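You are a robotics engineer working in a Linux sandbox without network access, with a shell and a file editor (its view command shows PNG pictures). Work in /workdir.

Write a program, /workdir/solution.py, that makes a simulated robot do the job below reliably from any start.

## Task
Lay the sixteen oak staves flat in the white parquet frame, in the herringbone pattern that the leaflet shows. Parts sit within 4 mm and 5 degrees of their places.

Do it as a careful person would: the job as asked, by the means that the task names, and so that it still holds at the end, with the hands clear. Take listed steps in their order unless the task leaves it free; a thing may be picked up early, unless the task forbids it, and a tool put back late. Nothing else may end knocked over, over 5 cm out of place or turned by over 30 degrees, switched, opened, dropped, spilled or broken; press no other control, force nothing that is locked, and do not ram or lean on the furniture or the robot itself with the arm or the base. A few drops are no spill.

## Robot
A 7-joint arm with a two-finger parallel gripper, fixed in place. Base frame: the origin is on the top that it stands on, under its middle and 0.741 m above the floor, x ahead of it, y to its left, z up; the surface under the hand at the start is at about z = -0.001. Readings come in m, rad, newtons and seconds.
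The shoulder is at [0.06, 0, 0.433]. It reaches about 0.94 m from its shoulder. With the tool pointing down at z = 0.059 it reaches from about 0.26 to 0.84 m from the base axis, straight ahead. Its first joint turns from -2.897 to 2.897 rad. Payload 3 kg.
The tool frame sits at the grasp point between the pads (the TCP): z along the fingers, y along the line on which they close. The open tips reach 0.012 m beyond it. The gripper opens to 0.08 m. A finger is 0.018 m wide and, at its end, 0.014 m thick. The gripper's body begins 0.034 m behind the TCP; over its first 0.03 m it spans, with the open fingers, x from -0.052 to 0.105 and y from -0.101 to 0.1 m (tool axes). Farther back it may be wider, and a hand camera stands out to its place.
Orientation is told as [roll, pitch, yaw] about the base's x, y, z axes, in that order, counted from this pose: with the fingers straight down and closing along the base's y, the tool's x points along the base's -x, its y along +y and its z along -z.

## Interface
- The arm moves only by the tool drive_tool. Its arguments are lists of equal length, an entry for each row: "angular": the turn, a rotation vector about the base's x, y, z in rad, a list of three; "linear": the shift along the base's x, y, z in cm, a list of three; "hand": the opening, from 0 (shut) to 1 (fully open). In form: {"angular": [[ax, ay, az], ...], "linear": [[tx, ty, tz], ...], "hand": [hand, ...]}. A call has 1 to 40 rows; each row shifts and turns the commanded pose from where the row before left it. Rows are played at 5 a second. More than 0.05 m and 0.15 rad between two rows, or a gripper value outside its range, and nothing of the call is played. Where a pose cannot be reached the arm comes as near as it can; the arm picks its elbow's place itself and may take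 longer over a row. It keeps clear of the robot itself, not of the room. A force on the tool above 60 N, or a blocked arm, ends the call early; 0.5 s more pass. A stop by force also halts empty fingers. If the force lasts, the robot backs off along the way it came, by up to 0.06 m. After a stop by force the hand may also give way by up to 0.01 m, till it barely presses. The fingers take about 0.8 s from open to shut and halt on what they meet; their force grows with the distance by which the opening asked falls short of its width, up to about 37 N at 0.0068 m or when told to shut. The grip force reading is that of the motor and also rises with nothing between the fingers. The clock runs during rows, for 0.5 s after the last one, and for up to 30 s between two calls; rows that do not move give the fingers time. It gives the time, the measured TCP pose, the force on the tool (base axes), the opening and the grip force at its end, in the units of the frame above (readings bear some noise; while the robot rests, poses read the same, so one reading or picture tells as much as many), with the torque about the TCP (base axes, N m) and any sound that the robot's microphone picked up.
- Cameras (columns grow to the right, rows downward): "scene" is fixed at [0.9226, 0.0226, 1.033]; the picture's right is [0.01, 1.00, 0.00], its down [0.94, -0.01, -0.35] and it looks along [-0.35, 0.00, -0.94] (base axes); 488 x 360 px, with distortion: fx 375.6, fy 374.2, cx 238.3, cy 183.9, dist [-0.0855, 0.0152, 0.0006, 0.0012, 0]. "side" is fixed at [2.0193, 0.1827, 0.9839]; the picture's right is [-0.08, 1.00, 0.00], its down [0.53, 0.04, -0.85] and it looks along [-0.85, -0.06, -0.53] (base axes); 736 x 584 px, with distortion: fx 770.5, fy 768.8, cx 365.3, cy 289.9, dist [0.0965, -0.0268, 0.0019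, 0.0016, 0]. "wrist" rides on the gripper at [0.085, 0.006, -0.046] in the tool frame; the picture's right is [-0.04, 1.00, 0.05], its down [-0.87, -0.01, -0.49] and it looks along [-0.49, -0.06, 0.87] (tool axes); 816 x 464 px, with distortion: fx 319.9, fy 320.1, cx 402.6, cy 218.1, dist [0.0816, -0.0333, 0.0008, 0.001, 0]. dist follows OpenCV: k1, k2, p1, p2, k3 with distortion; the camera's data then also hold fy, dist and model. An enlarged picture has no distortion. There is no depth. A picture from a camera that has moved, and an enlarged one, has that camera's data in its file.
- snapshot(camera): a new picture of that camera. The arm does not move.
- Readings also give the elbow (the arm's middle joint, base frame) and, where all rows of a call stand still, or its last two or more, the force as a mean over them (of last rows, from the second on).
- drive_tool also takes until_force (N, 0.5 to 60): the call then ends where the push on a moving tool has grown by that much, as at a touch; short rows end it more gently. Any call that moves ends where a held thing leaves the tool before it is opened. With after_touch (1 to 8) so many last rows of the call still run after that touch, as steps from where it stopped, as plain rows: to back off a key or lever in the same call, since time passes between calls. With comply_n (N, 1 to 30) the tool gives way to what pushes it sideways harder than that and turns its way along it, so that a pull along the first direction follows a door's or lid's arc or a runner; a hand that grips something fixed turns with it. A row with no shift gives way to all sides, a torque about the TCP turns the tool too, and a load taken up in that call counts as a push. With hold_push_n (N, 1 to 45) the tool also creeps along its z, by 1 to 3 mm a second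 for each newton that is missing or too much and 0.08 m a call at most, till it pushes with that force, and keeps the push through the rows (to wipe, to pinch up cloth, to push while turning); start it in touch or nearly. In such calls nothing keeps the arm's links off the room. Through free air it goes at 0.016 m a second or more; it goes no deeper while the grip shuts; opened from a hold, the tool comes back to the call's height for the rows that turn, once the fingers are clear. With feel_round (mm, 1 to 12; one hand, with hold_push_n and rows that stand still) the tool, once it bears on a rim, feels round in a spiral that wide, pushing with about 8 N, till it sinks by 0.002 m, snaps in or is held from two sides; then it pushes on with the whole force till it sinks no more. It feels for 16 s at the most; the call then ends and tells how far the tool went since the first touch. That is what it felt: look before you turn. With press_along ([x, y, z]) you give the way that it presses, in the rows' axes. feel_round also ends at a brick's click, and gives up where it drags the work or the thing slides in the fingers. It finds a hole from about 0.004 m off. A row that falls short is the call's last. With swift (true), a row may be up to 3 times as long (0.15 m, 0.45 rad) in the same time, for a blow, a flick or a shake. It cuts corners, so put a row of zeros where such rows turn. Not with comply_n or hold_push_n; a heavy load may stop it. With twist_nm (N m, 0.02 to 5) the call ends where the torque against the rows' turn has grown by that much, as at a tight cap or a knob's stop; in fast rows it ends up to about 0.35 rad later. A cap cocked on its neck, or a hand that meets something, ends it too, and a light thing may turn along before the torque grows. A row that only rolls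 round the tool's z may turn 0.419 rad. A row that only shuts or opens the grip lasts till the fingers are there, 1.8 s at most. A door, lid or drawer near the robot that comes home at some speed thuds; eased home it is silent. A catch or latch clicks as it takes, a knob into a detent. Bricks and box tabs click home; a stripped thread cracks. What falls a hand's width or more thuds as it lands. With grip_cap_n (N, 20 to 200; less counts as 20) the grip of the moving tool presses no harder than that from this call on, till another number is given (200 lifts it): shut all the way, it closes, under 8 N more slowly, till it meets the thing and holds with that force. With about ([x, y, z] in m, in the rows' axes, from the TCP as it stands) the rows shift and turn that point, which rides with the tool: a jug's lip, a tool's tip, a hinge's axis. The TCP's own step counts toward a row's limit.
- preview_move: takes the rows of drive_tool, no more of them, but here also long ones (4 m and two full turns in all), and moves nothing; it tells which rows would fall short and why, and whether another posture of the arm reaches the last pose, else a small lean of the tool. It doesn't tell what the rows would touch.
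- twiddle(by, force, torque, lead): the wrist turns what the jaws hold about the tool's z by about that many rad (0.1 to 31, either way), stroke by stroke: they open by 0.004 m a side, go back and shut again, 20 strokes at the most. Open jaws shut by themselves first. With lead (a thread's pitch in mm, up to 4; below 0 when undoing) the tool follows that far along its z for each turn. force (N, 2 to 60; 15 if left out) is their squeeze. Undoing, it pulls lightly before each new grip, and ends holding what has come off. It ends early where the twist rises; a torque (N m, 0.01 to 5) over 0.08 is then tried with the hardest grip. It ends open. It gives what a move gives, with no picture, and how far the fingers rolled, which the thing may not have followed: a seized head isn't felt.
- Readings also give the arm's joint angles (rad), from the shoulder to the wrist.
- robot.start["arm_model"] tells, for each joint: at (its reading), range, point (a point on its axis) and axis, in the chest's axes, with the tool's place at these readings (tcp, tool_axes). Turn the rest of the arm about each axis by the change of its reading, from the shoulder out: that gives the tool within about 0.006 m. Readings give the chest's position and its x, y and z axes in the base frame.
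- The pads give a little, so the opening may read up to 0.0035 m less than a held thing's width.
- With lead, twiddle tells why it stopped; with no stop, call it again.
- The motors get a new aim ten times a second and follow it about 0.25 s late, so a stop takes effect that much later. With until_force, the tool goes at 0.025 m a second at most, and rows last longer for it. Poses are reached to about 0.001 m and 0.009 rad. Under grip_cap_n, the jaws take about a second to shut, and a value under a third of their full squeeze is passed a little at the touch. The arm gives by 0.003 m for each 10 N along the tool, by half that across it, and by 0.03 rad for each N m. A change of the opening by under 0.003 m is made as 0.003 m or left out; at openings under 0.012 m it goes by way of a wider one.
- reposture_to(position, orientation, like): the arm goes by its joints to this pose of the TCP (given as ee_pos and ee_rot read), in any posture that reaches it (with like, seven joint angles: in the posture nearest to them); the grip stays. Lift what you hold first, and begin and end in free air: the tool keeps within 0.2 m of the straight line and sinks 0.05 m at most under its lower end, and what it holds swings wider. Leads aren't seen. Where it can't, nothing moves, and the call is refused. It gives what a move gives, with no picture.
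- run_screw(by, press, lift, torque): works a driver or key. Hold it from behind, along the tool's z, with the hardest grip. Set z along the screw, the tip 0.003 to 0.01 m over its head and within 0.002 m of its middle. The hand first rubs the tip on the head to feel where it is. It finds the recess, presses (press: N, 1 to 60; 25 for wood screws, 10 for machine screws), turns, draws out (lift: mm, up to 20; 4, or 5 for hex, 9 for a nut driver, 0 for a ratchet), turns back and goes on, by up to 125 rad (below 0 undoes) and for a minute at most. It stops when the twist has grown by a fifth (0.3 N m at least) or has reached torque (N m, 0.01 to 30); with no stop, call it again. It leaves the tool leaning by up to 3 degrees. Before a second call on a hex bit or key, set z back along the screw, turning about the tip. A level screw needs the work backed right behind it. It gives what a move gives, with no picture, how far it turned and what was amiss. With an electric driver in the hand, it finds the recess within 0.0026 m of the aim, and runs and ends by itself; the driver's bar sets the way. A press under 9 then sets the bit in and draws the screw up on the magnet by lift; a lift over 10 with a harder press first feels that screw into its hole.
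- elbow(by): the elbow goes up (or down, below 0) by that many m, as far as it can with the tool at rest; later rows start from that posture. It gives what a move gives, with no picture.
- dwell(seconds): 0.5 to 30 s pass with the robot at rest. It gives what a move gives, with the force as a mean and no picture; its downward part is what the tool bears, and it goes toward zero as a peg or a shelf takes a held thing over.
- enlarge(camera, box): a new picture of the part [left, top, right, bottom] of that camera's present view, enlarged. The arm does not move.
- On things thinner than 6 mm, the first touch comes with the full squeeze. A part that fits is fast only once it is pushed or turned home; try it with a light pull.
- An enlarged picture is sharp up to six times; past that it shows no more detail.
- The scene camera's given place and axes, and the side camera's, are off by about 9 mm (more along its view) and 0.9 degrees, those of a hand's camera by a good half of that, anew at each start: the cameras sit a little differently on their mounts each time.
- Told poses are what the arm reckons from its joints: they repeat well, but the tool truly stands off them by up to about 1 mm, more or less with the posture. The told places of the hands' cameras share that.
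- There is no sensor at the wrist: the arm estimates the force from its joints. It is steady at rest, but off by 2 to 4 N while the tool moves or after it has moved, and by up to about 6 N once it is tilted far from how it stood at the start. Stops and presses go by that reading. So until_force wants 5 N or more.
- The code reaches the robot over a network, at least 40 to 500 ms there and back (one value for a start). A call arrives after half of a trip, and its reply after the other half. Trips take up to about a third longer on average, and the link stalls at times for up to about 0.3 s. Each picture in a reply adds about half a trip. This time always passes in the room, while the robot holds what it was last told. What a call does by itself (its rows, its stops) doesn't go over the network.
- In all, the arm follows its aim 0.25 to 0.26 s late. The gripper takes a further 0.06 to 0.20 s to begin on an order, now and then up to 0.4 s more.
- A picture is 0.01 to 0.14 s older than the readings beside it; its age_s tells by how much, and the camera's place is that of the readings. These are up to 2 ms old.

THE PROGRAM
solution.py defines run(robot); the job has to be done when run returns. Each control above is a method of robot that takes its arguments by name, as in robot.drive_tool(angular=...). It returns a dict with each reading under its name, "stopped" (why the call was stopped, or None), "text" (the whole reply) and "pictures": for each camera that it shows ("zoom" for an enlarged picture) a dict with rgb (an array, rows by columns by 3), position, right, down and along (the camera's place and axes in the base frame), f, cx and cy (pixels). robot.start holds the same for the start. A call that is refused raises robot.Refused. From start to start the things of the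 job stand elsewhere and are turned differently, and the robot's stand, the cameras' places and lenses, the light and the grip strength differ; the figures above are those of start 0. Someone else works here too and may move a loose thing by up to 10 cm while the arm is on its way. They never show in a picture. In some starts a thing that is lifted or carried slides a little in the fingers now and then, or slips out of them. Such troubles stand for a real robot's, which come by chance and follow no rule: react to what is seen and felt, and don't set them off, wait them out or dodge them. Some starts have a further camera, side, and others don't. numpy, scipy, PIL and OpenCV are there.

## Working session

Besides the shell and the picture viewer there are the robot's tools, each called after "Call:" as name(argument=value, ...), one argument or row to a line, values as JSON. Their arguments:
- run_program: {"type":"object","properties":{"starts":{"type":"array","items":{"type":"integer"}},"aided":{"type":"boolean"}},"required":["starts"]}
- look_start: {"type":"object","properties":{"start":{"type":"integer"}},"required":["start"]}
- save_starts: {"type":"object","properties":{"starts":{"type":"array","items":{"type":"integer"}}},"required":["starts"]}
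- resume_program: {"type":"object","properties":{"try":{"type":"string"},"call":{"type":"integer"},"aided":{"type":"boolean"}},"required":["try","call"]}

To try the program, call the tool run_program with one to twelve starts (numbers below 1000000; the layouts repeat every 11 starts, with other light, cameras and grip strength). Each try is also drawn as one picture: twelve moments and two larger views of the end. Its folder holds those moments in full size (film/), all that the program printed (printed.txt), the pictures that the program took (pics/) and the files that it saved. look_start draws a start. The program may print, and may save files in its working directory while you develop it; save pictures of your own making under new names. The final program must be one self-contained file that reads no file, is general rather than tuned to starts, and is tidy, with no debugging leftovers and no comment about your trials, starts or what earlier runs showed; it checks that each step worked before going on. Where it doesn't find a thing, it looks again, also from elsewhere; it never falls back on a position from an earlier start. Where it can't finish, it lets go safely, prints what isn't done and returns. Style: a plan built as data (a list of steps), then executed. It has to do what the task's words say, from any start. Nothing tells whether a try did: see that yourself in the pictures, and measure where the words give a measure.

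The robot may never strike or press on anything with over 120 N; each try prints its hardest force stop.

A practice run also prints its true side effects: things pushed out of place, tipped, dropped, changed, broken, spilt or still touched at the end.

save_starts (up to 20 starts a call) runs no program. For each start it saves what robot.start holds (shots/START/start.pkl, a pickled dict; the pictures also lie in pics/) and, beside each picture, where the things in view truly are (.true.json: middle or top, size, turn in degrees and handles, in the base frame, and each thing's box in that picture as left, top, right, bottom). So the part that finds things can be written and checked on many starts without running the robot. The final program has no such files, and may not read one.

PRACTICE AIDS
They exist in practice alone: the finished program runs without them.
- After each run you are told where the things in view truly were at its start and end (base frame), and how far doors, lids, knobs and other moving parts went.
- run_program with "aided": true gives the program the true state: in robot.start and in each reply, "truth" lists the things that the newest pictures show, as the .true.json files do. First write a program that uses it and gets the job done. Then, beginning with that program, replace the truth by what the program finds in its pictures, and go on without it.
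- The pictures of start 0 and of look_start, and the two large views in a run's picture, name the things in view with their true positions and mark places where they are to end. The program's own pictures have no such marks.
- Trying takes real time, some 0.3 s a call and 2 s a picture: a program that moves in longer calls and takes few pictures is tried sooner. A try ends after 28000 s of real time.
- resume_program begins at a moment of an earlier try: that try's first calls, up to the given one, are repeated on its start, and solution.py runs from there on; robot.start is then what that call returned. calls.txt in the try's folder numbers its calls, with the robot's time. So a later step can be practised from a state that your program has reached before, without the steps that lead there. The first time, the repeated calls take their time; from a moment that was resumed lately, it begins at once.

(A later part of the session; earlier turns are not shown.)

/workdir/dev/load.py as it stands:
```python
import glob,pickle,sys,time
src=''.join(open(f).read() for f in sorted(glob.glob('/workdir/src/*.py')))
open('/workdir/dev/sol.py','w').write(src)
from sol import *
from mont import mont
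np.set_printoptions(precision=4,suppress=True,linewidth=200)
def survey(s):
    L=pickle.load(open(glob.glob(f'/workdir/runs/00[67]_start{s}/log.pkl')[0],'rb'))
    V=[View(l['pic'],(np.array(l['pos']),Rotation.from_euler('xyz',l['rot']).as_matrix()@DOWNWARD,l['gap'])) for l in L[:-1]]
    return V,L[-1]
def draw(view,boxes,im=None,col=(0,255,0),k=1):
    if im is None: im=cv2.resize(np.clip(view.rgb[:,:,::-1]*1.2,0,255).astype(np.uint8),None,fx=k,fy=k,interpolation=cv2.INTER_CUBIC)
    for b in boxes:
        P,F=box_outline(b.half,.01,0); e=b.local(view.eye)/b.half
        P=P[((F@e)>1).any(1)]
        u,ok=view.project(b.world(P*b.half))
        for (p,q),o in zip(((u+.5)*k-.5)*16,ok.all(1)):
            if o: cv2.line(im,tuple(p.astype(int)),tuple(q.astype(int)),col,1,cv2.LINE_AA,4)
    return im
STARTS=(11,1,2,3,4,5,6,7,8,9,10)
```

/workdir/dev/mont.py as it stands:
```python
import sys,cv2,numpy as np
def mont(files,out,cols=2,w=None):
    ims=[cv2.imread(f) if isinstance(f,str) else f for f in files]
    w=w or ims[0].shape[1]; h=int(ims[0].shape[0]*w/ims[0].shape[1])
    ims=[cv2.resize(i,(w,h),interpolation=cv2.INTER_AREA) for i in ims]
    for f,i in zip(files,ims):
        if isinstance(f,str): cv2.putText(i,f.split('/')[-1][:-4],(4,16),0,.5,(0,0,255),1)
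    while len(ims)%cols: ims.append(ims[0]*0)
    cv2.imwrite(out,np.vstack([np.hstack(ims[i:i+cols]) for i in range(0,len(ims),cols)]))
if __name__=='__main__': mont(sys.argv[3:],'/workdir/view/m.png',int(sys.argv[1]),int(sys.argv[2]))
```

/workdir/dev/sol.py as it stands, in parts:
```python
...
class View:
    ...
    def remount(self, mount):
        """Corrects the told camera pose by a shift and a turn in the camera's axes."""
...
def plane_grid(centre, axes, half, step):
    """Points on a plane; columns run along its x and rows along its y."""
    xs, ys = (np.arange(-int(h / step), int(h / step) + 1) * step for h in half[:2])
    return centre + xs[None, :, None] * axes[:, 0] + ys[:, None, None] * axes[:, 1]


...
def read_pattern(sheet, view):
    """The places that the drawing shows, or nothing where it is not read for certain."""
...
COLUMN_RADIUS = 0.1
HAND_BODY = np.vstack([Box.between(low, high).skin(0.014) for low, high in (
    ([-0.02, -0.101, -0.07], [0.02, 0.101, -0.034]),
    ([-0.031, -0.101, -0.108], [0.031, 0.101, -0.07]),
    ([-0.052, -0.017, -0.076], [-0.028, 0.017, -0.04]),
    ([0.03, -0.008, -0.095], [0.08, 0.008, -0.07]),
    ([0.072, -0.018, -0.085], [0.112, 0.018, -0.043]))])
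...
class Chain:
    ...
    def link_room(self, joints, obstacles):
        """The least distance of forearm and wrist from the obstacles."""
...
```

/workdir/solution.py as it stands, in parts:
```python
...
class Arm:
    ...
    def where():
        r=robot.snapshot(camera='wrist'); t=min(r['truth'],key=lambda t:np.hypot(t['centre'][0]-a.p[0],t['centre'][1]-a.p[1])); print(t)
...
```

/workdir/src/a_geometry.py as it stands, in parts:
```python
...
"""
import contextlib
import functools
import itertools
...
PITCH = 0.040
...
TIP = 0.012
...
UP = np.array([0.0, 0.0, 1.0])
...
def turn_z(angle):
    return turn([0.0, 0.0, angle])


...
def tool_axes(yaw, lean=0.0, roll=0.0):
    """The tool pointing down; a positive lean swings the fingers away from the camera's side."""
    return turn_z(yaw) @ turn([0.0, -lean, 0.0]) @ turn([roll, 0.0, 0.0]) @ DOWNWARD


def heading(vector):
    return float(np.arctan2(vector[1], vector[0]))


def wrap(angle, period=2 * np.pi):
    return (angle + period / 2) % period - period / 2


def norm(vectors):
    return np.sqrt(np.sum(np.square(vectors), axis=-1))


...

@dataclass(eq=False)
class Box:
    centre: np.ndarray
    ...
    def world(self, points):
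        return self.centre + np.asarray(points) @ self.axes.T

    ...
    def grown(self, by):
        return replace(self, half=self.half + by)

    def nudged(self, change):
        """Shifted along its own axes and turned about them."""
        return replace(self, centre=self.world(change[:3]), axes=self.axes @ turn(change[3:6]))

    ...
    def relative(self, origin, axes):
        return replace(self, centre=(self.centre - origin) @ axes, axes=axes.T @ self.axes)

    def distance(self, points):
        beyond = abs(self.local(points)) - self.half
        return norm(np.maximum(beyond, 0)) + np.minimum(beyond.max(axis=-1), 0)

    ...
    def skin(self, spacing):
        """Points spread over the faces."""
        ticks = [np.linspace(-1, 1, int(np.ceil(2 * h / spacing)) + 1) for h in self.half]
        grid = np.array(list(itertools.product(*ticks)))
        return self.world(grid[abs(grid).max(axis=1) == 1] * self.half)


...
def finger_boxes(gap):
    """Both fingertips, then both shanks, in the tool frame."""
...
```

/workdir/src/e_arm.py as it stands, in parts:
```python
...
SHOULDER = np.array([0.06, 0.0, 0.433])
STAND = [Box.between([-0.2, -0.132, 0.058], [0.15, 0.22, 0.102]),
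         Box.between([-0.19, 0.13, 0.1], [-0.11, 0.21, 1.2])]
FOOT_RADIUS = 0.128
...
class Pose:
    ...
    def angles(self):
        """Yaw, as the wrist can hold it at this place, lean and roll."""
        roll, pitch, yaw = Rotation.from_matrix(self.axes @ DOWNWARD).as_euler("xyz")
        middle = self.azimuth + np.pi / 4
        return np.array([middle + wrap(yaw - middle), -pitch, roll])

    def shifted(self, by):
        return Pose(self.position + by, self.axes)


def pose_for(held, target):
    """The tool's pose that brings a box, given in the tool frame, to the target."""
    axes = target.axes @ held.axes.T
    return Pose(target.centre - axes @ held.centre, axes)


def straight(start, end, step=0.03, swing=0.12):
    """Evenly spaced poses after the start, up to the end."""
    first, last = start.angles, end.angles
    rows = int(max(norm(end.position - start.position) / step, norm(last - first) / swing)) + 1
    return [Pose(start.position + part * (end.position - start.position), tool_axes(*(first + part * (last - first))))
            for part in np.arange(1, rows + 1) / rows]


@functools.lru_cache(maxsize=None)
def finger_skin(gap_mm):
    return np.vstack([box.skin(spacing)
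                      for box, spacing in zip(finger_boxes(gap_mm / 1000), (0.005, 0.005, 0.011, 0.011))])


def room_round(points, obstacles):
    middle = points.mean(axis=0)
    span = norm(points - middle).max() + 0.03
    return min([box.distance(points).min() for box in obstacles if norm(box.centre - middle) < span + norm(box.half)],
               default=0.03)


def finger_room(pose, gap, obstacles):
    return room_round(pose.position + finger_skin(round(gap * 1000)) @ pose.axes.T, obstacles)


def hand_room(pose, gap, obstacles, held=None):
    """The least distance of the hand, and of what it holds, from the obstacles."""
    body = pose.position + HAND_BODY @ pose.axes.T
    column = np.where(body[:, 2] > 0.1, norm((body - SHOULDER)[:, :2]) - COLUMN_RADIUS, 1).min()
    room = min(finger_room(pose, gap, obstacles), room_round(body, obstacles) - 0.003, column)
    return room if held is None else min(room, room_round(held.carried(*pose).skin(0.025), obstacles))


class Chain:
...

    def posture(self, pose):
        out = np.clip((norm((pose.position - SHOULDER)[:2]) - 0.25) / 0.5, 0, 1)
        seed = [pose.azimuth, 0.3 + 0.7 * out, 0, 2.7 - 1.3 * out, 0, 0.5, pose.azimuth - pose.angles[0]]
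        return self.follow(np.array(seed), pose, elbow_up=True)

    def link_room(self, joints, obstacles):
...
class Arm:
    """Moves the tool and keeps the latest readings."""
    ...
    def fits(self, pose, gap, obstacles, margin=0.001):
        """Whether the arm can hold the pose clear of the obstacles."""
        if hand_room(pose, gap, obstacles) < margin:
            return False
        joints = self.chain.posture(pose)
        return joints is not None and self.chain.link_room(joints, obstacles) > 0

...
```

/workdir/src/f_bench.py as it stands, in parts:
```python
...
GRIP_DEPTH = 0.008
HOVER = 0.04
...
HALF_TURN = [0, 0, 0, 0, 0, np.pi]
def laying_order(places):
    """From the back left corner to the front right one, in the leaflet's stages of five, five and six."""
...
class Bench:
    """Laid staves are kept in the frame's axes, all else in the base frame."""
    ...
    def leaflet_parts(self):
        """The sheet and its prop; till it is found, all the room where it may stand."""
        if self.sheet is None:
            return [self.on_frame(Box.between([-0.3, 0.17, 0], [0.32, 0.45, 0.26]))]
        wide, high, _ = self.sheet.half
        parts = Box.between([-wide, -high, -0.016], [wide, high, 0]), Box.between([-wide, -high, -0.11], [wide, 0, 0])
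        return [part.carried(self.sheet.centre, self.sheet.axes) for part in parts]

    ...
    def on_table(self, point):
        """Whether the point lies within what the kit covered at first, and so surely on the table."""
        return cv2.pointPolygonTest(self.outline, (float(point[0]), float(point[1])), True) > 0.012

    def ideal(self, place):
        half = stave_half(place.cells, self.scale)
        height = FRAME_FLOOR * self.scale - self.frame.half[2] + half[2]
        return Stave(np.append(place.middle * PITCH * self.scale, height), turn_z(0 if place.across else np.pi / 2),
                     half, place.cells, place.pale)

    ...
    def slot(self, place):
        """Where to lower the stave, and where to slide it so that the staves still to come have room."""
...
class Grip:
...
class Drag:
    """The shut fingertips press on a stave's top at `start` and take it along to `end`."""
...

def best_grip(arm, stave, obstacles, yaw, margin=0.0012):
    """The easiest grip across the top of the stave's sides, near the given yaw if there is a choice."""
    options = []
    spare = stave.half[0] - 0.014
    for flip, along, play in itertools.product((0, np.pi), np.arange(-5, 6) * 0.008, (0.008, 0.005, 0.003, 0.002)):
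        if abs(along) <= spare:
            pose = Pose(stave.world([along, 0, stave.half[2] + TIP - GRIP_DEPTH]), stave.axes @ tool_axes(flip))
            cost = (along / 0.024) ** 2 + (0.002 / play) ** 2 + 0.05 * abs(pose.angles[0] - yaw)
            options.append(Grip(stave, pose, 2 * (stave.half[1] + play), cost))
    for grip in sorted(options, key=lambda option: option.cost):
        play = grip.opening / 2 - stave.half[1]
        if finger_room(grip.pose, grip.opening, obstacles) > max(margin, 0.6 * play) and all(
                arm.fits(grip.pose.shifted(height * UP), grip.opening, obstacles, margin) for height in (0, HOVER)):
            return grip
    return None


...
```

```bash
cd /workdir && python3 - <<'EOF'
p='/workdir/src/f_bench.py'; s=open(p).read()
a=s.index("def best_grip")
s=s[:a]+'''def grips(arm, stave, obstacles, worst=2.5, margin=0.0012):
    """For each way round that the hand can take the top of the stave's sides, the easiest grip."""
    options = [((along / 0.024) ** 2 + (0.002 / play) ** 2, along, play)
               for along in np.arange(-4, 5) * 0.008 for play in (0.008, 0.005, 0.003, 0.002)
               if abs(along) < stave.half[0] - 0.014]
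    for yaw in np.radians((0, 180, 90, 270) if stave.cells == 1 else (0, 180)):
        for cost, along, play in sorted(option for option in options if option[0] < worst):
            pose = Pose(stave.world([along, 0, stave.half[2] + TIP - GRIP_DEPTH]), stave.axes @ tool_axes(yaw))
            opening = 2 * (stave.half[1] + play)
            if finger_room(pose, opening, obstacles) > max(margin, 0.6 * play) and all(
                    arm.fits(pose.shifted(height * UP), opening, obstacles, margin) for height in (0, HOVER)):
                yield Grip(stave, pose, opening, cost)
                break


def easy_to_grip(arm, stave, obstacles):
    return any(grips(arm, stave, obstacles, worst=0.17, margin=0.004))


def placing(arm, bench, place, held):
    """Whether the held stave goes in turned by half a turn, and how far short of its place for lack of room."""
    home, obstacles = bench.slot(place)[1], [*bench.leaflet_parts(), *STAND]
    for short, turned in itertools.product(np.arange(0, 0.036, 0.006), (False, True)):
        pose = pose_for(held, home.nudged(HALF_TURN) if turned else home).shifted(-short * bench.frame.axes[:, 1])
        if arm.fits(pose, PITCH, obstacles):
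            return turned, short
    return None


def presses(arm, stave, obstacles, most=60):
    """Ways to press on the stave's top with shut fingertips, as poses and points of contact, upright ones first."""
    tips = np.vstack([box.corners() for box in finger_boxes(0)[:2]])
    offsets = [np.zeros(3)] + [radius * turn_z(k * np.pi / 4)[:, 0] for radius in (0.007, 0.013) for k in range(8)]
    options = itertools.product(np.radians(np.arange(-108, 200, 12)), (0, 0.2, 0.4, 0.55, -0.3, -0.6, -0.8, -1.0),
                                (0, -0.15, 0.15, -0.3, 0.3), offsets)
    found, used = [], collections.Counter()
    for yaw, lean, roll, offset in sorted(options, key=lambda o: np.abs([*o[:3], norm(o[3])]) @ [0.02, 1, 2, 50]):
        if used[yaw, lean, roll] >= 3:
            continue
        axes = tool_axes(heading(stave.centre - SHOULDER) + yaw, lean, roll)
        corners = tips @ axes.T
        point = stave.world([0, 0, stave.half[2]]) + offset
        pose = Pose(point - corners[corners[:, 2] < corners[:, 2].min() + 0.0005].mean(axis=0), axes)
        if hand_room(pose, 0, obstacles) > 0.001:
            used[yaw, lean, roll] += 1
            if arm.fits(pose, 0, obstacles):
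                found.append((pose, point))
                if len(found) == most:
                    break
    return found


def best_drag(arm, stave, moved, obstacles, starts):
    """The first of the presses that stays clear all along the way and does not tip the stave forward."""
    way = (moved.centre - stave.centre) / max(norm(moved.centre - stave.centre), 1e-6)
    swing = turn_z(moved.yaw - stave.yaw)
    for start, point in starts:
        end = Pose(moved.centre + swing @ (start.position - stave.centre), swing @ start.axes)
        if stave.distance(point + 0.0135 * way) < 0.001 and abs(end.angles[0] - start.angles[0]) < 2 and all(
                arm.fits(pose.shifted(height * UP), 0, obstacles, margin=0)
                for height in (-0.002, 0.012) for pose in straight(start, end, 0.02, 0.3)[::-1] + [start]):
            return Drag(stave, moved, start, end)
    return None


def slides_freely(bench, stave, moved, obstacles):
    start, end = stave.skin(0.012), moved.skin(0.012)
    low = [box for box in obstacles if box.top > stave.bottom + 0.004]

    def room(points):
        return min(room_round(points, low), norm(points[:, :2]).min() - FOOT_RADIUS)

    least = min(room(start) - 0.001, 0.003)
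    return bench.on_table(moved.centre) and all(room(start + part * (end - start)) > least
                                                for part in (1, 0.5, 0.25, 0.75, 0.1))


def freeing_drag(arm, bench, stave):
    """The shortest drag, of the stave or of a neighbour, after which the stave is easy to grip."""
    movers = [stave]
    if easy_to_grip(arm, stave, [box for box in bench.obstacles() if box not in bench.loose]):
        movers = [other for other in bench.loose if room_round(stave.skin(0.01), [other]) < 0.025]
    starts = {mover: presses(arm, mover, bench.obstacles(but=mover)) for mover in movers}
    options = itertools.product(movers, (0.02, 0.035, 0.05, 0.065, 0.08, 0.1, 0.125, 0.15, 0.18, 0.22),
                                (0, -0.4, 0.4, -0.8, 0.8), np.radians(np.arange(0, 360, 15)))
    for mover, length, swing, bearing in sorted(options, key=lambda option: option[1] + 0.1 * abs(option[2])):
        moved = replace(mover, centre=mover.centre + length * turn_z(mover.yaw + bearing)[:, 0],
                        axes=turn_z(swing) @ mover.axes)
        others = bench.obstacles(but=mover)
        if not starts[mover] or not slides_freely(bench, mover, moved, others):
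            continue
        short = replace(moved, centre=moved.centre + (mover.centre - moved.centre) * 0.01 / length)
        freed, round_it = (short, others) if mover is stave else (stave, [short, *(b for b in others if b is not stave)])
        drag = easy_to_grip(arm, freed, round_it) and best_drag(arm, mover, moved, others, starts[mover])
        if drag:
            return drag
    return None


def parking(arm, bench, stave, held, keep_off=None):
    """The nearest free spot on the table where the stave can be put down and taken again."""
    obstacles = bench.obstacles(but=stave)
    spots = plane_grid(bench.spot(0, 0, stave.half[2]), bench.frame.axes, (0.46, 0.2), 0.015).reshape(-1, 3)
    for spot, yaw in itertools.product(spots[np.argsort(norm(spots - stave.centre))], np.radians((90, 270, 0, 180))):
        parked = replace(stave, centre=spot, axes=bench.frame.axes @ turn_z(yaw))
        if (keep_off is None or norm(spot - keep_off) > 0.2) and all(map(bench.on_table, parked.grown(-0.014).corners())):
            if room_round(parked.skin(0.012), obstacles[:-1]) > 0.024 and easy_to_grip(arm, parked, obstacles) \\
                    and arm.fits(pose_for(held, parked), 0.056, obstacles):
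                return parked
    return None


'''
open(p,'w').write(s)
p='/workdir/src/a_geometry.py'; s=open(p).read()
s=s.replace("import contextlib\n","import collections\nimport contextlib\n")
s=s.replace('''        ticks = [np.linspace(-1, 1, int(np.ceil(2 * h / spacing)) + 1) for h in self.half]
        grid = np.array(list(itertools.product(*ticks)))
        return self.world(grid[abs(grid).max(axis=1) == 1] * self.half)
''','''        return self.world(cube_skin(*(int(2 * h / spacing) + 2 for h in self.half)) * self.half)
''').replace('''@dataclass(eq=False)
class Box:''','''@functools.lru_cache(maxsize=None)
def cube_skin(*counts):
    grid = np.array(list(itertools.product(*(np.linspace(-1, 1, count) for count in counts))))
    return grid[abs(grid).max(axis=1) == 1]


@dataclass(eq=False)
class Box:''')
open(p,'w').write(s)
p='/workdir/src/e_arm.py'; s=open(p).read()
s=s.replace('''    def posture(self, pose):
''','''    def posture(self, pose):
        """The joints for the pose with the elbow up, or None where it is out of reach."""
        if norm(pose.position - 0.21 * pose.axes[:, 2] - SHOULDER) > 0.795:
            return None
''')
open(p,'w').write(s)
EOF
cat > dev/t7.py <<'EOF'
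from load import *
cal=pickle.load(open('cal.pkl','rb')); sheets=pickle.load(open('sheets.pkl','rb')); ST=pickle.load(open('staves.pkl','rb'))
class R: pass
V,T=survey(2); [v.remount(cal[2][0]) for v in V]; places=laying_order(read_pattern(sheets[2],V[7]))
for s in map(int,sys.argv[1:]):
    r=R(); r.start=pickle.load(open(f'/workdir/shots/{s}/start.pkl','rb')); arm=Arm(r)
    b=Bench(cal[s][1],sheets[s],places=places,loose=list(ST[s]))
    b.outline=cv2.convexHull(np.vstack([x.corners()[:,:2] for x in (b.frame,*b.loose)]).astype(np.float32))
    line=f'{s}: '
    hard=[x.centre for x in b.loose if not any(grips(arm,x,b.obstacles(x)))]
    for p in places:
        t=time.time()
        C=[x for x in b.loose if (x.cells,x.pale)==(p.cells,p.pale)]
        G=[(g,placing(arm,b,p,x.relative(*g.pose))) for x in C for g in grips(arm,x,b.obstacles(x))]
        if G: g,pl=min(G,key=lambda g:g[0].cost+g[1][1]*50+4*min([.2]+[norm(h-g[0].stave.centre) for h in hard])); st=g.stave; line+=f'{g.cost:.1f}'+(f'S{pl[1]*1000:.0f}' if pl[1] else '')+' '
        else:
          for k in range(4):
            for st in C:
                d=freeing_drag(arm,b,st)
                if d: break
            if d: break
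            g=next(g for x in sorted(b.loose,key=lambda x:x.distance(st.centre)) for g in grips(arm,x,b.obstacles(x)))
            pk=parking(arm,b,g.stave,g.stave.relative(*g.pose),st.centre); line+=f'park({g.stave.distance(st.centre):.2f},{pk is not None}) '; b.loose.remove(g.stave); b.loose.append(pk or g.stave)
          line+=f'[{st.cells} {st.centre[:2].round(2)} '+(f'{d.stave is st} {(d.moved.centre-d.stave.centre)[:2].round(2)} sw{wrap(d.moved.yaw-d.stave.yaw):.1f} {d.start.angles.round(1)}' if d else 'NONE')+f' {time.time()-t:.0f}s] '
        b.loose.remove(st); b.laid[p]=b.ideal(p)
    print(line,flush=True)
EOF
cd dev; export OMP_NUM_THREADS=1; timeout 570 python3 t7.py 11 1 2 3 4 10 > /tmp/o1 2>&1 & timeout 570 python3 t7.py 6 7 8 9 5 > /tmp/o2 2>&1; wait; cat /tmp/o1 /tmp/o2
```

```text
11: 0.1 [1 [ 0.22 -0.04] True [ 0.07 -0.07] sw0.0 [2.9 0.4 0. ] 8s] 0.1 0.1 0.6 0.1 [1 [0.58 0.4 ] True [ 0.03 -0.07] sw0.0 [2.5 0.4 0. ] 4s] [1 [ 0.17 -0.08] True [0.15 0.  ] sw0.0 [-0.2 -1.  -0.2] 15s] 0.5 0.1 0.1 0.1 0.2 [1 [0.66 0.46] True [ 0.   -0.03] sw0.0 [1.5 0.2 0. ] 1s] 0.1 [3 [0.84 0.21] True [-0.06  0.01] sw0.0 [0.3 0.4 0. ] 2s] 
1: 0.1 0.1 0.1 0.1 0.1 0.1 park(0.16,True) park(0.15,True) park(0.15,True) park(0.15,True) [1 [0.17 0.14] NONE 132s] 0.1 [2 [ 0.22 -0.14] True [ 0.04 -0.03] sw0.0 [-2.6  0.2  0. ] 1s] 0.1 0.1 0.2 0.2 [1 [ 0.17 -0.05] True [ 0.09 -0.12] sw0.0 [-0.4 -1.   0. ] 13s] 0.1 [3 [0.82 0.34] True [-0.08 -0.02] sw0.0 [0.2 0.6 0. ] 4s] 
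2: 0.2 [1 [0.24 0.13] True [0.03 0.  ] sw0.0 [2.5 0.2 0. ] 2s] 0.1 0.1 0.1 [2 [0.74 0.28] False [ 0.01 -0.02] sw0.0 [ 0.4 -0.   0. ] 8s] 0.1 [1 [ 0.2  -0.11] True [ 0.06 -0.06] sw0.0 [-0.7 -0.6 -0. ] 3s] 0.1 0.1 0.1 0.2 0.1 0.1 [2 [0.82 0.33] True [-0.07 -0.03] sw0.0 [ 3.3 -0.6  0. ] 5s] [3 [0.74 0.43] True [-0.06  0.01] sw0.0 [ 3.5 -0.3  0. ] 1s] 
3: 0.1 0.2 0.2 0.1 0.4 0.1 [1 [0.22 0.03] True [ 0.09 -0.09] sw0.0 [3.1 0.4 0. ] 6s] [1 [0.55 0.54] True [ 0.04 -0.02] sw0.0 [2.7 0.2 0. ] 2s] 0.5 0.1 0.1 0.1 1.8 [1 [ 0.17 -0.05] True [ 0.11 -0.1 ] sw0.0 [-0.5 -1.   0. ] 11s] [2 [0.71 0.42] True [-0.03  0.01] sw0.0 [0.6 0.2 0. ] 1s] [3 [0.81 0.32] True [-0.06 -0.02] sw0.0 [ 0.4  0.4 -0. ] 2s] 
4: 0.3 0.1 0.1 0.1 [3 [0.83 0.2 ] True [-0.05  0.01] sw0.0 [0.3 0.2 0. ] 1s] 0.1 0.1 [1 [0.18 0.  ] True [0.15 0.01] sw0.0 [-0.2 -1.   0.2] 13s] [2 [0.76 0.37] True [-0.05  0.01] sw0.0 [0.5 0.2 0. ] 1s] 0.2 0.1 0.4 0.1 [1 [0.27 0.08] True [ 0.03 -0.01] sw0.0 [2.  0.2 0. ] 2s] 0.1 [3 [0.85 0.26] True [-0.08 -0.  ] sw0.0 [ 0.3  0.6 -0. ] 4s] 
10: 1.2S18 0.1 0.1 0.1 0.1 0.1 [1 [0.55 0.41] True [ 0.01 -0.05] sw0.0 [2.4 0.2 0. ] 1s] [1 [ 0.21 -0.03] True [ 0.1  -0.03] sw0.0 [ 0.6 -0.6  0. ] 6s] 1.1 0.1 0.1 0.1 0.1 [1 [0.19 0.03] True [ 0.12 -0.02] sw0.0 [2.7 0.6 0.1] 15s] 0.1 [3 [0.82 0.29] True [-0.06  0.01] sw0.0 [0.4 0.4 0. ] 2s] 
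6: 0.1S6 0.1 0.3 0.5 0.1 0.1 [1 [0.21 0.02] True [ 0.1  -0.07] sw0.0 [-0.1 -0.8  0. ] 11s] 0.1 0.1 0.1 0.1 0.1 0.1 [1 [ 0.17 -0.08] True [ 0.08 -0.1 ] sw0.0 [-0.2 -1.   0. ] 9s] 0.1 [3 [0.85 0.27] True [-0.08 -0.01] sw0.0 [ 0.1  0.6 -0. ] 3s] 
7: 0.1 0.1 0.1 0.1 0.4 0.2 0.1 [1 [0.21 0.11] True [0.04 0.07] sw0.0 [ 0.  -0.6  0. ] 7s] [2 [ 0.28 -0.01] True [ 0.03 -0.  ] sw0.0 [-1.9  0.2  0. ] 1s] 0.1 0.1 0.1 [3 [0.79 0.4 ] True [-0.08 -0.02] sw0.0 [ 0.7  0.6 -0. ] 4s] [1 [ 0.19 -0.06] True [ 0.07 -0.1 ] sw0.0 [2.7 0.6 0. ] 9s] 0.1 0.1 
8: 0.1S12 0.1 0.3 0.1 0.1 0.1 0.1 [1 [ 0.11 -0.15] True [-0.02 -0.1 ] sw0.0 [-1.2 -0.8  0. ] 8s] 0.1 0.1 0.1 1.8 [3 [ 0.59 -0.43] False [ 0.02 -0.01] sw0.0 [-0.6 -0.   0. ] 1s] 0.1 0.1 0.1 
9: 0.1 [1 [ 0.24 -0.07] True [ 0.06 -0.03] sw0.0 [-0.4 -0.6  0. ] 4s] 0.1 0.1 0.3 0.1 0.1 [1 [0.18 0.02] True [ 0.14 -0.11] sw0.0 [3.3 0.6 0.3] 16s] 0.1 0.1 0.1 0.1 [3 [0.83 0.28] True [-0.06 -0.02] sw0.0 [0.4 0.4 0. ] 2s] [1 [0.59 0.48] True [ 0.   -0.05] sw0.0 [2.4 0.2 0. ] 1s] [2 [0.72 0.41] True [-0.03  0.01] sw0.0 [ 0.6  0.2 -0. ] 1s] [3 [0.28 0.02] True [ 0.04 -0.03] sw0.0 [-1.8  0.2  0. ] 2s] 
5: 0.1S6 0.1 0.2 0.1 0.1 0.1 0.1 park(0.14,True) park(0.14,True) park(0.14,True) park(0.14,True) [1 [ 0.19 -0.  ] NONE 66s] 0.1 0.1 0.1 0.1 0.1 [1 [ 0.06 -0.15] True [ 0.01 -0.12] sw0.0 [-1.6 -1.   0. ] 10s] 0.1 [3 [ 0.77 -0.35] True [-0.02  0.04] sw0.0 [-0.5  0.2  0. ] 1s] 
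```

```bash
cd /workdir/dev && cat > t8.py <<'EOF'
from load import *
cal=pickle.load(open('cal.pkl','rb')); sheets=pickle.load(open('sheets.pkl','rb')); ST=pickle.load(open('staves.pkl','rb'))
ims=[]
for s,vi in ((1,8),(5,8)):
    b=Bench(cal[s][1],sheets[s],loose=list(ST[s]))
    im=np.full((464,816,3),255,np.uint8)
    P=lambda p:(np.stack([p[...,0]*1000+100,-p[...,1]*1000+(330 if s==1 else 230)],-1)).astype(np.int32)
    for x,c in [(q,(0,0,255)) for q in b.loose]+[(b.frame,(0,160,0)),(STAND[0],(0,0,0)),(b.sheet,(255,0,0))]:
        cv2.polylines(im,[cv2.convexHull(P(x.corners()))],True,c)
    cv2.circle(im,tuple(P(np.zeros(2)).tolist()),128,(99,99,99)); cv2.circle(im,tuple(P(np.array([.06,0])).tolist()),100,(99,0,99))
    print(b.sheet.corners()[::2], [ (q.centre,q.yaw) for q in b.loose if q.centre[0]<.2 and q.centre[1]>-.03])
    V,T=survey(s); [v.remount(cal[s][0]) for v in V]
    ims+=[im,draw(V[vi],[STAND[0],b.sheet])]
mont(ims,'/workdir/view/m.png',2)
EOF
python3 t8.py; python3 - <<'EOF'
import json,glob
for s in (1,12,5,16):
    T={}
    for f in glob.glob(f'/workdir/shots/{s}/**/*.true.json',recursive=True):
        d=json.load(open(f)); d=d if isinstance(d,list) else d.get('things',d)
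        for t in d: T[str(t.get('centre'))]=t
    print(s,[(t['name'][:11],t['centre'][:2],t['yaw']) for t in T.values() if 'square' in t['name'] or 'frame' in t['name']])
EOF
```

```text
[[0.2562 0.1454 0.0031]
 [0.1398 0.2356 0.2562]
 [0.5099 0.4725 0.0031]
 [0.3936 0.5628 0.2562]] [(array([0.1724, 0.1393, 0.009 ]), 1.8465072639230795)]
[[ 0.2394 -0.0422 -0.0033]
 [ 0.2313  0.1014  0.2355]
 [ 0.633  -0.0198 -0.0033]
 [ 0.6248  0.1238  0.2355]] [(array([ 0.1857, -0.0045,  0.003 ]), 0.5223321165116581)]
1 [('parquet fra', [0.475, 0.141], 51.0), ('square pale', [0.532, 0.417], 144.0), ('square dark', [0.171, 0.139], 106.0), ('square pale', [0.592, 0.49], 147.0), ('square dark', [0.17, -0.05], 144.0)]
12 [('parquet fra', [0.475, 0.141], 51.0), ('square pale', [0.532, 0.417], 144.0), ('square dark', [0.171, 0.139], 106.0), ('square pale', [0.592, 0.49], 147.0), ('square dark', [0.17, -0.05], 144.0)]
5 [('parquet fra', [0.414, -0.203], 2.0), ('square pale', [0.184, -0.004], 120.0), ('square dark', [0.056, -0.144], 80.0), ('square pale', [0.695, -0.115], 77.0), ('square dark', [0.776, -0.069], 83.0)]
16 [('parquet fra', [0.414, -0.203], 2.0), ('square pale', [0.184, -0.004], 120.0), ('square dark', [0.056, -0.144], 80.0), ('square pale', [0.695, -0.115], 77.0), ('square dark', [0.776, -0.069], 83.0)]
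```

View /workdir/view/m.png

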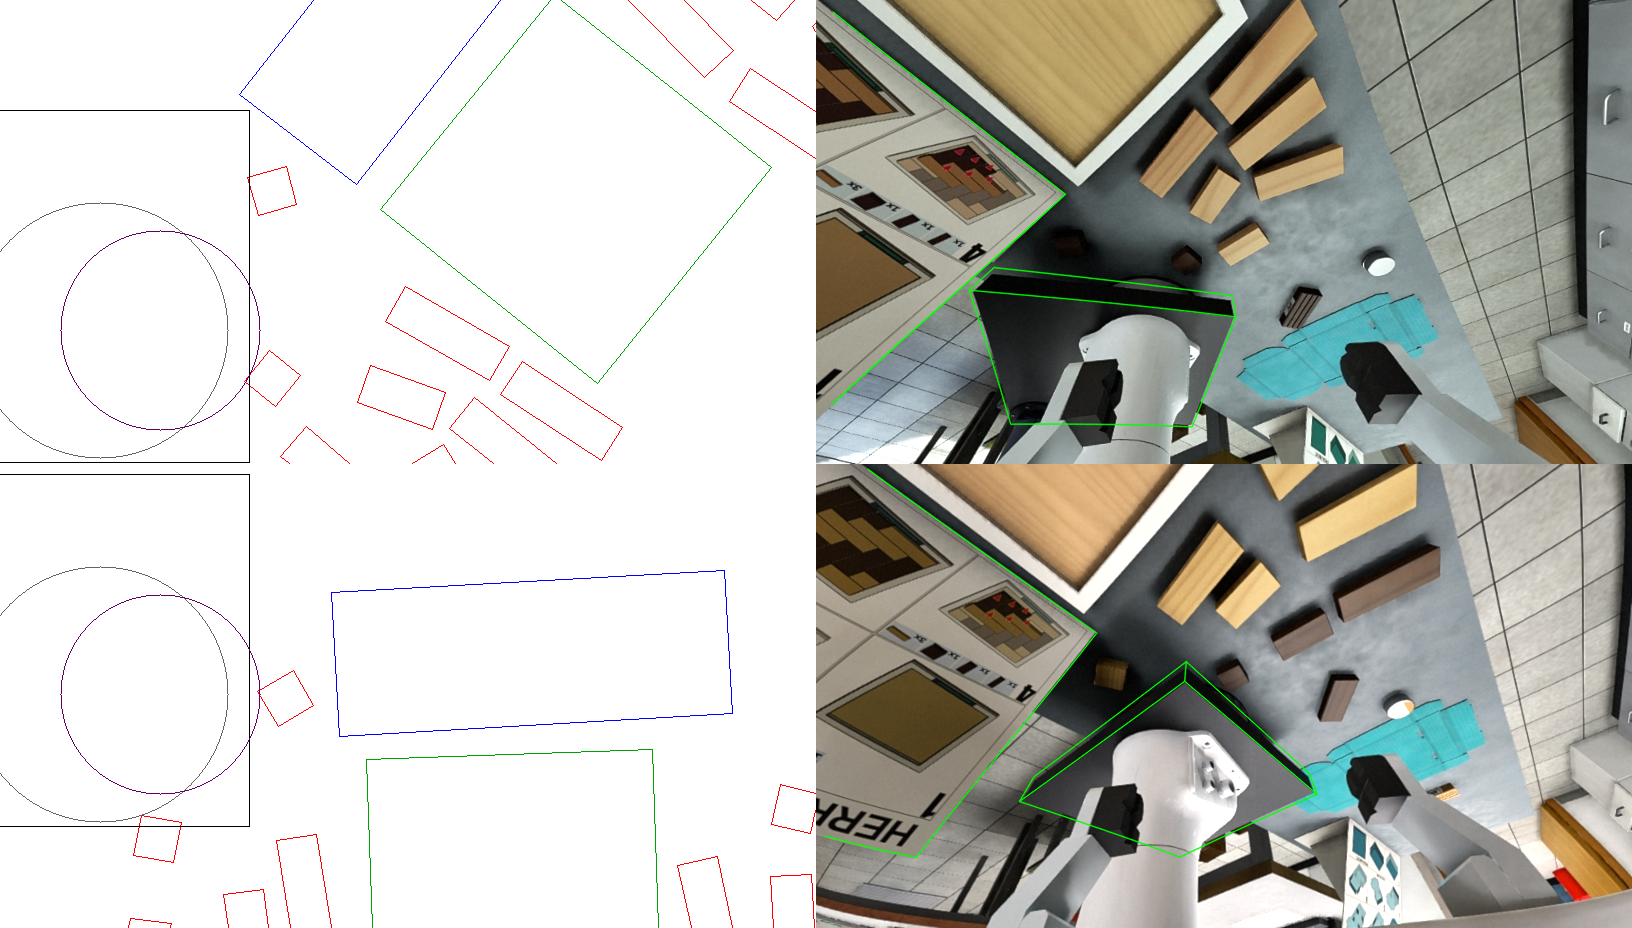

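```bash
cd /workdir/dev && cat > t9.py <<'EOF'
from load import *
cal=pickle.load(open('cal.pkl','rb')); sheets=pickle.load(open('sheets.pkl','rb')); ST=pickle.load(open('staves.pkl','rb'))
class R: pass
s=int(sys.argv[1])
r=R(); r.start=pickle.load(open(f'/workdir/shots/{s}/start.pkl','rb')); arm=Arm(r)
b=Bench(cal[s][1],sheets[s],loose=list(ST[s]))
st=[q for q in b.loose if q.centre[0]<.2 and q.centre[1]>-.03][0]; ob=b.obstacles(st)
for gap in (0,.08):
  tips = np.vstack([box.corners() for box in finger_boxes(gap)[:2]]); res=[]
  for yaw,lean,roll in itertools.product(np.radians(np.arange(-180,180,10)),np.arange(-1.4,.8,.1),np.arange(-1.1,1.15,.1)):
    axes=tool_axes(yaw,lean,roll); c=tips@axes.T
    pose=Pose(st.world([0,0,st.half[2]])+[.005,-.003,0]-c[c[:,2]<c[:,2].min()+.0005].mean(0),axes)
    h=hand_room(pose,gap,ob)
    if h>-.004:
        q=arm.chain.posture(pose)
        res.append((h,yaw,lean,roll,q is not None,arm.chain.link_room(q,ob) if q is not None else 0,*(q if q is not None else np.zeros(7))))
  res=np.array(sorted(res,reverse=True)); ok=res[(res[:,4]>0)&(res[:,5]>0)]; print(s,gap,len(res),len(ok),(ok[:,0]>.001).sum()); print(ok[:40:5].round(3))
EOF
export OMP_NUM_THREADS=1; python3 t9.py 1 > /tmp/o1 2>&1 & python3 t9.py 5 >/tmp/o2 2>&1; wait; cat /tmp/o1 /tmp/o2
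```

```text
1 0 36 34 5
[[ 0.006 -0.175 -1.     0.5    1.     0.066  0.243  0.773  0.     2.64   1.144  0.945 -0.58 ]
 [ 0.001 -0.349 -1.1    0.3    1.     0.062  0.242  0.8    0.     2.597  1.048  0.981 -0.394]
 [-0.001 -0.175 -1.1    0.6    1.     0.071  0.143  0.837  0.     2.597  1.097  1.037 -0.56 ]
 [-0.002 -0.175 -0.8    0.5    1.     0.067  0.339  0.698  0.     2.728  1.396  0.83  -0.793]
 [-0.002  0.    -1.1    0.7    1.     0.067  0.157  0.848  0.     2.567  1.019  1.06  -0.565]
 [-0.003 -0.349 -1.     0.4    1.     0.069  0.238  0.765  0.     2.661  1.224  0.93  -0.554]
 [-0.004 -0.175 -1.1    0.7    1.     0.078  0.081  0.859  0.     2.604  1.144  1.064 -0.628]]
1 0.08 50 32 2
[[ 0.003 -0.175 -1.1    0.9    1.     0.082  0.022  0.844  0.     2.591  1.249  1.178 -0.67 ]
 [-0.001  0.    -0.9    1.     1.     0.082  0.071  0.78   0.     2.65   1.289  1.132 -0.883]
 [-0.002 -0.349 -1.     0.7    1.     0.08   0.114  0.761  0.     2.664  1.387  1.073 -0.698]
 [-0.002 -0.524 -1.1    0.6    1.     0.083  0.06   0.805  0.     2.635  1.369  1.108 -0.595]
 [-0.003 -2.094 -0.1   -1.1    1.     0.063  0.33   0.64   0.     2.718  1.009  0.977  1.253]
 [-0.003  0.    -0.8    1.1    1.     0.09   0.001  0.786  0.     2.686  1.345  1.155 -1.053]
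 [-0.004 -0.175 -1.2    1.1    1.     0.092 -0.139  0.942  0.     2.557  1.242  1.276 -0.676]]
Traceback (most recent call last):
  File "/workdir/dev/t9.py", line 17, in <module>
    res=np.array(sorted(res,reverse=True)); ok=res[(res[:,4]>0)&(res[:,5]>0)]; print(s,gap,len(res),len(ok),(ok[:,0]>.001).sum()); print(ok[:40:5].round(3))
                                                    ~~~^^^^^
IndexError: too many indices for array: array is 1-dimensional, but 2 were indexed
```

```bash
cd /workdir/dev && cat > t9.py <<'EOF'
from load import *
from scipy.optimize import minimize
cal=pickle.load(open('cal.pkl','rb')); sheets=pickle.load(open('sheets.pkl','rb')); ST=pickle.load(open('staves.pkl','rb'))
class R: pass
s=int(sys.argv[1])
r=R(); r.start=pickle.load(open(f'/workdir/shots/{s}/start.pkl','rb')); arm=Arm(r)
b=Bench(cal[s][1],sheets[s],loose=list(ST[s]))
st=[q for q in b.loose if q.centre[0]<.2 and q.centre[1]>-.03][0]; b.loose=[st]; ob=b.obstacles(st)
rng=np.random.default_rng(0)
for gap in (0,.08):
  tips = np.vstack([box.corners() for box in finger_boxes(gap)[:2]]); res=[]
  def pose(v):
    axes=tool_axes(*v[:3]); c=tips@axes.T; o=v[3:]*.03; o=o/max(1,norm(o)/.012)
    return Pose(st.world([0,0,st.half[2]])+[*o,0]-c[c[:,2]<c[:,2].min()+.0005].mean(0),axes),o
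  f=lambda v:-hand_room(pose(v)[0],gap,ob)
  X=sorted(rng.uniform([-3.14,-1.4,-1.1,-.4,-.4],[3.14,.8,1.1,.4,.4],(8000,5)),key=f)[:40]
  for x in X:
    o=minimize(f,x,method='Nelder-Mead',options=dict(maxfev=400,initial_simplex=x+np.r_[np.zeros((1,5)),np.eye(5)*.15])); p,off=pose(o.x); q=arm.chain.posture(p)
    body=p.position+HAND_BODY@p.axes.T
    res.append((-o.fun,*o.x[:3],*off,q is not None,arm.chain.link_room(q,ob) if q is not None else 0,*[x.distance(body).min() for x in ob[-5:]],np.where(body[:, 2] > 0.1, norm((body - SHOULDER)[:, :2]) - COLUMN_RADIUS, 1).min()))
  print(np.array(sorted(res,reverse=True))[:24:3].round(3))
EOF
export OMP_NUM_THREADS=1; python3 t9.py 1 > /tmp/o1 2>&1 & python3 t9.py 5 >/tmp/o2 2>&1; wait; cat /tmp/o1 /tmp/o2
```

```text
[[ 0.01  -0.142 -0.949  0.487  0.011 -0.006  1.     0.068  0.013  0.013  0.013  0.258  0.013  0.039]
 [ 0.01  -0.139 -0.949  0.488  0.01  -0.006  1.     0.068  0.013  0.013  0.013  0.257  0.013  0.039]
 [ 0.01  -0.145 -0.949  0.488  0.011 -0.005  1.     0.068  0.013  0.013  0.013  0.258  0.013  0.04 ]
 [ 0.01  -0.135 -0.95   0.488  0.01  -0.007  1.     0.069  0.013  0.013  0.013  0.257  0.013  0.038]
 [ 0.01  -0.15  -0.95   0.489  0.011 -0.004  1.     0.068  0.013  0.013  0.013  0.258  0.013  0.041]
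 [ 0.01  -0.152 -0.951  0.49   0.012 -0.003  1.     0.067  0.013  0.013  0.013  0.258  0.013  0.042]
 [ 0.01  -0.13  -0.952  0.489  0.009 -0.008  1.     0.069  0.013  0.013  0.013  0.257  0.013  0.037]
 [ 0.01  -0.157 -0.95   0.494  0.012 -0.002  1.     0.067  0.013  0.013  0.013  0.258  0.013  0.043]]
[[ 0.006 -0.186 -1.001  0.871  0.011 -0.004  1.     0.084  0.036  0.036  0.009  0.273  0.009  0.05 ]
 [ 0.006 -0.195 -1.003  0.866  0.012 -0.003  1.     0.084  0.036  0.036  0.009  0.273  0.01   0.051]
 [ 0.005 -0.266 -1.151  0.804  0.005 -0.011  1.     0.087  0.038  0.038  0.008  0.27   0.008  0.06 ]
 [ 0.005 -0.194 -1.147  0.868  0.005 -0.011  1.     0.087  0.037  0.037  0.008  0.271  0.008  0.057]
 [ 0.005 -0.345 -1.149  0.759  0.008 -0.009  1.     0.088  0.04   0.04   0.008  0.27   0.009  0.063]
 [ 0.005 -2.589  0.372 -0.943  0.004 -0.011  0.     0.     0.008  0.01   0.008  0.266  0.008  0.035]
 [ 0.004 -0.421 -1.177  0.644  0.008 -0.009  1.     0.085  0.036  0.036  0.007  0.272  0.007  0.072]
 [ 0.004 -0.48  -1.181  0.588  0.008 -0.009  1.     0.084  0.036  0.036  0.007  0.271  0.007  0.075]]
[[ 0.002  3.321 -0.028 -0.664  0.012 -0.001  1.     0.056  0.005  0.005  0.005  0.293  0.005  0.007]
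 [ 0.002 -2.952 -0.028 -0.664  0.012 -0.003  1.     0.056  0.005  0.005  0.005  0.293  0.005  0.008]
 [-0.002 -3.04   0.292 -0.683  0.009 -0.008  0.     0.     0.001  0.001  0.001  0.307  0.001  0.009]
 [-0.003 -0.392 -1.099  0.769  0.008 -0.009  1.     0.066  0.004  0.004  0.     0.318  0.     0.006]
 [-0.003 -0.348 -1.1    0.771 -0.003 -0.012  1.     0.067  0.001  0.001  0.     0.313  0.    -0.   ]
 [-0.003 -0.351 -1.1    0.771 -0.001 -0.012  1.     0.067  0.002  0.002  0.     0.314  0.     0.001]
 [-0.004 -0.39  -1.111  0.801  0.011 -0.005  1.     0.063  0.003  0.003 -0.     0.319 -0.001  0.008]
 [-0.004 -0.439 -1.114  0.814  0.012 -0.002  1.     0.064  0.008  0.008 -0.001  0.316 -0.001  0.006]]
[[ 0.005 -2.921 -0.028  0.081  0.011 -0.006  0.     0.     0.008  0.008  0.008  0.284  0.064  0.005]
 [ 0.005 -3.073  0.323 -0.952  0.01  -0.007  0.     0.     0.008  0.009  0.008  0.311  0.008  0.005]
 [ 0.005  3.209  0.32  -0.953  0.01  -0.007  0.     0.     0.008  0.01   0.008  0.311  0.008  0.005]
 [ 0.005 -3.077  0.313 -0.956  0.011 -0.006  0.     0.     0.008  0.01   0.008  0.311  0.008  0.005]
 [ 0.005 -2.904 -0.033  0.171  0.011 -0.005  0.     0.     0.008  0.008  0.008  0.278  0.06   0.005]
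 [ 0.004  3.423 -0.034  0.036  0.012 -0.002  0.     0.     0.007  0.007  0.008  0.28   0.066  0.004]
 [ 0.004  3.402  0.174  0.036  0.011 -0.004  0.     0.     0.007  0.007  0.007  0.286  0.06   0.005]
 [ 0.003  3.223  0.427 -0.973  0.001 -0.012  0.     0.     0.006  0.006  0.007  0.316  0.006  0.007]]
```

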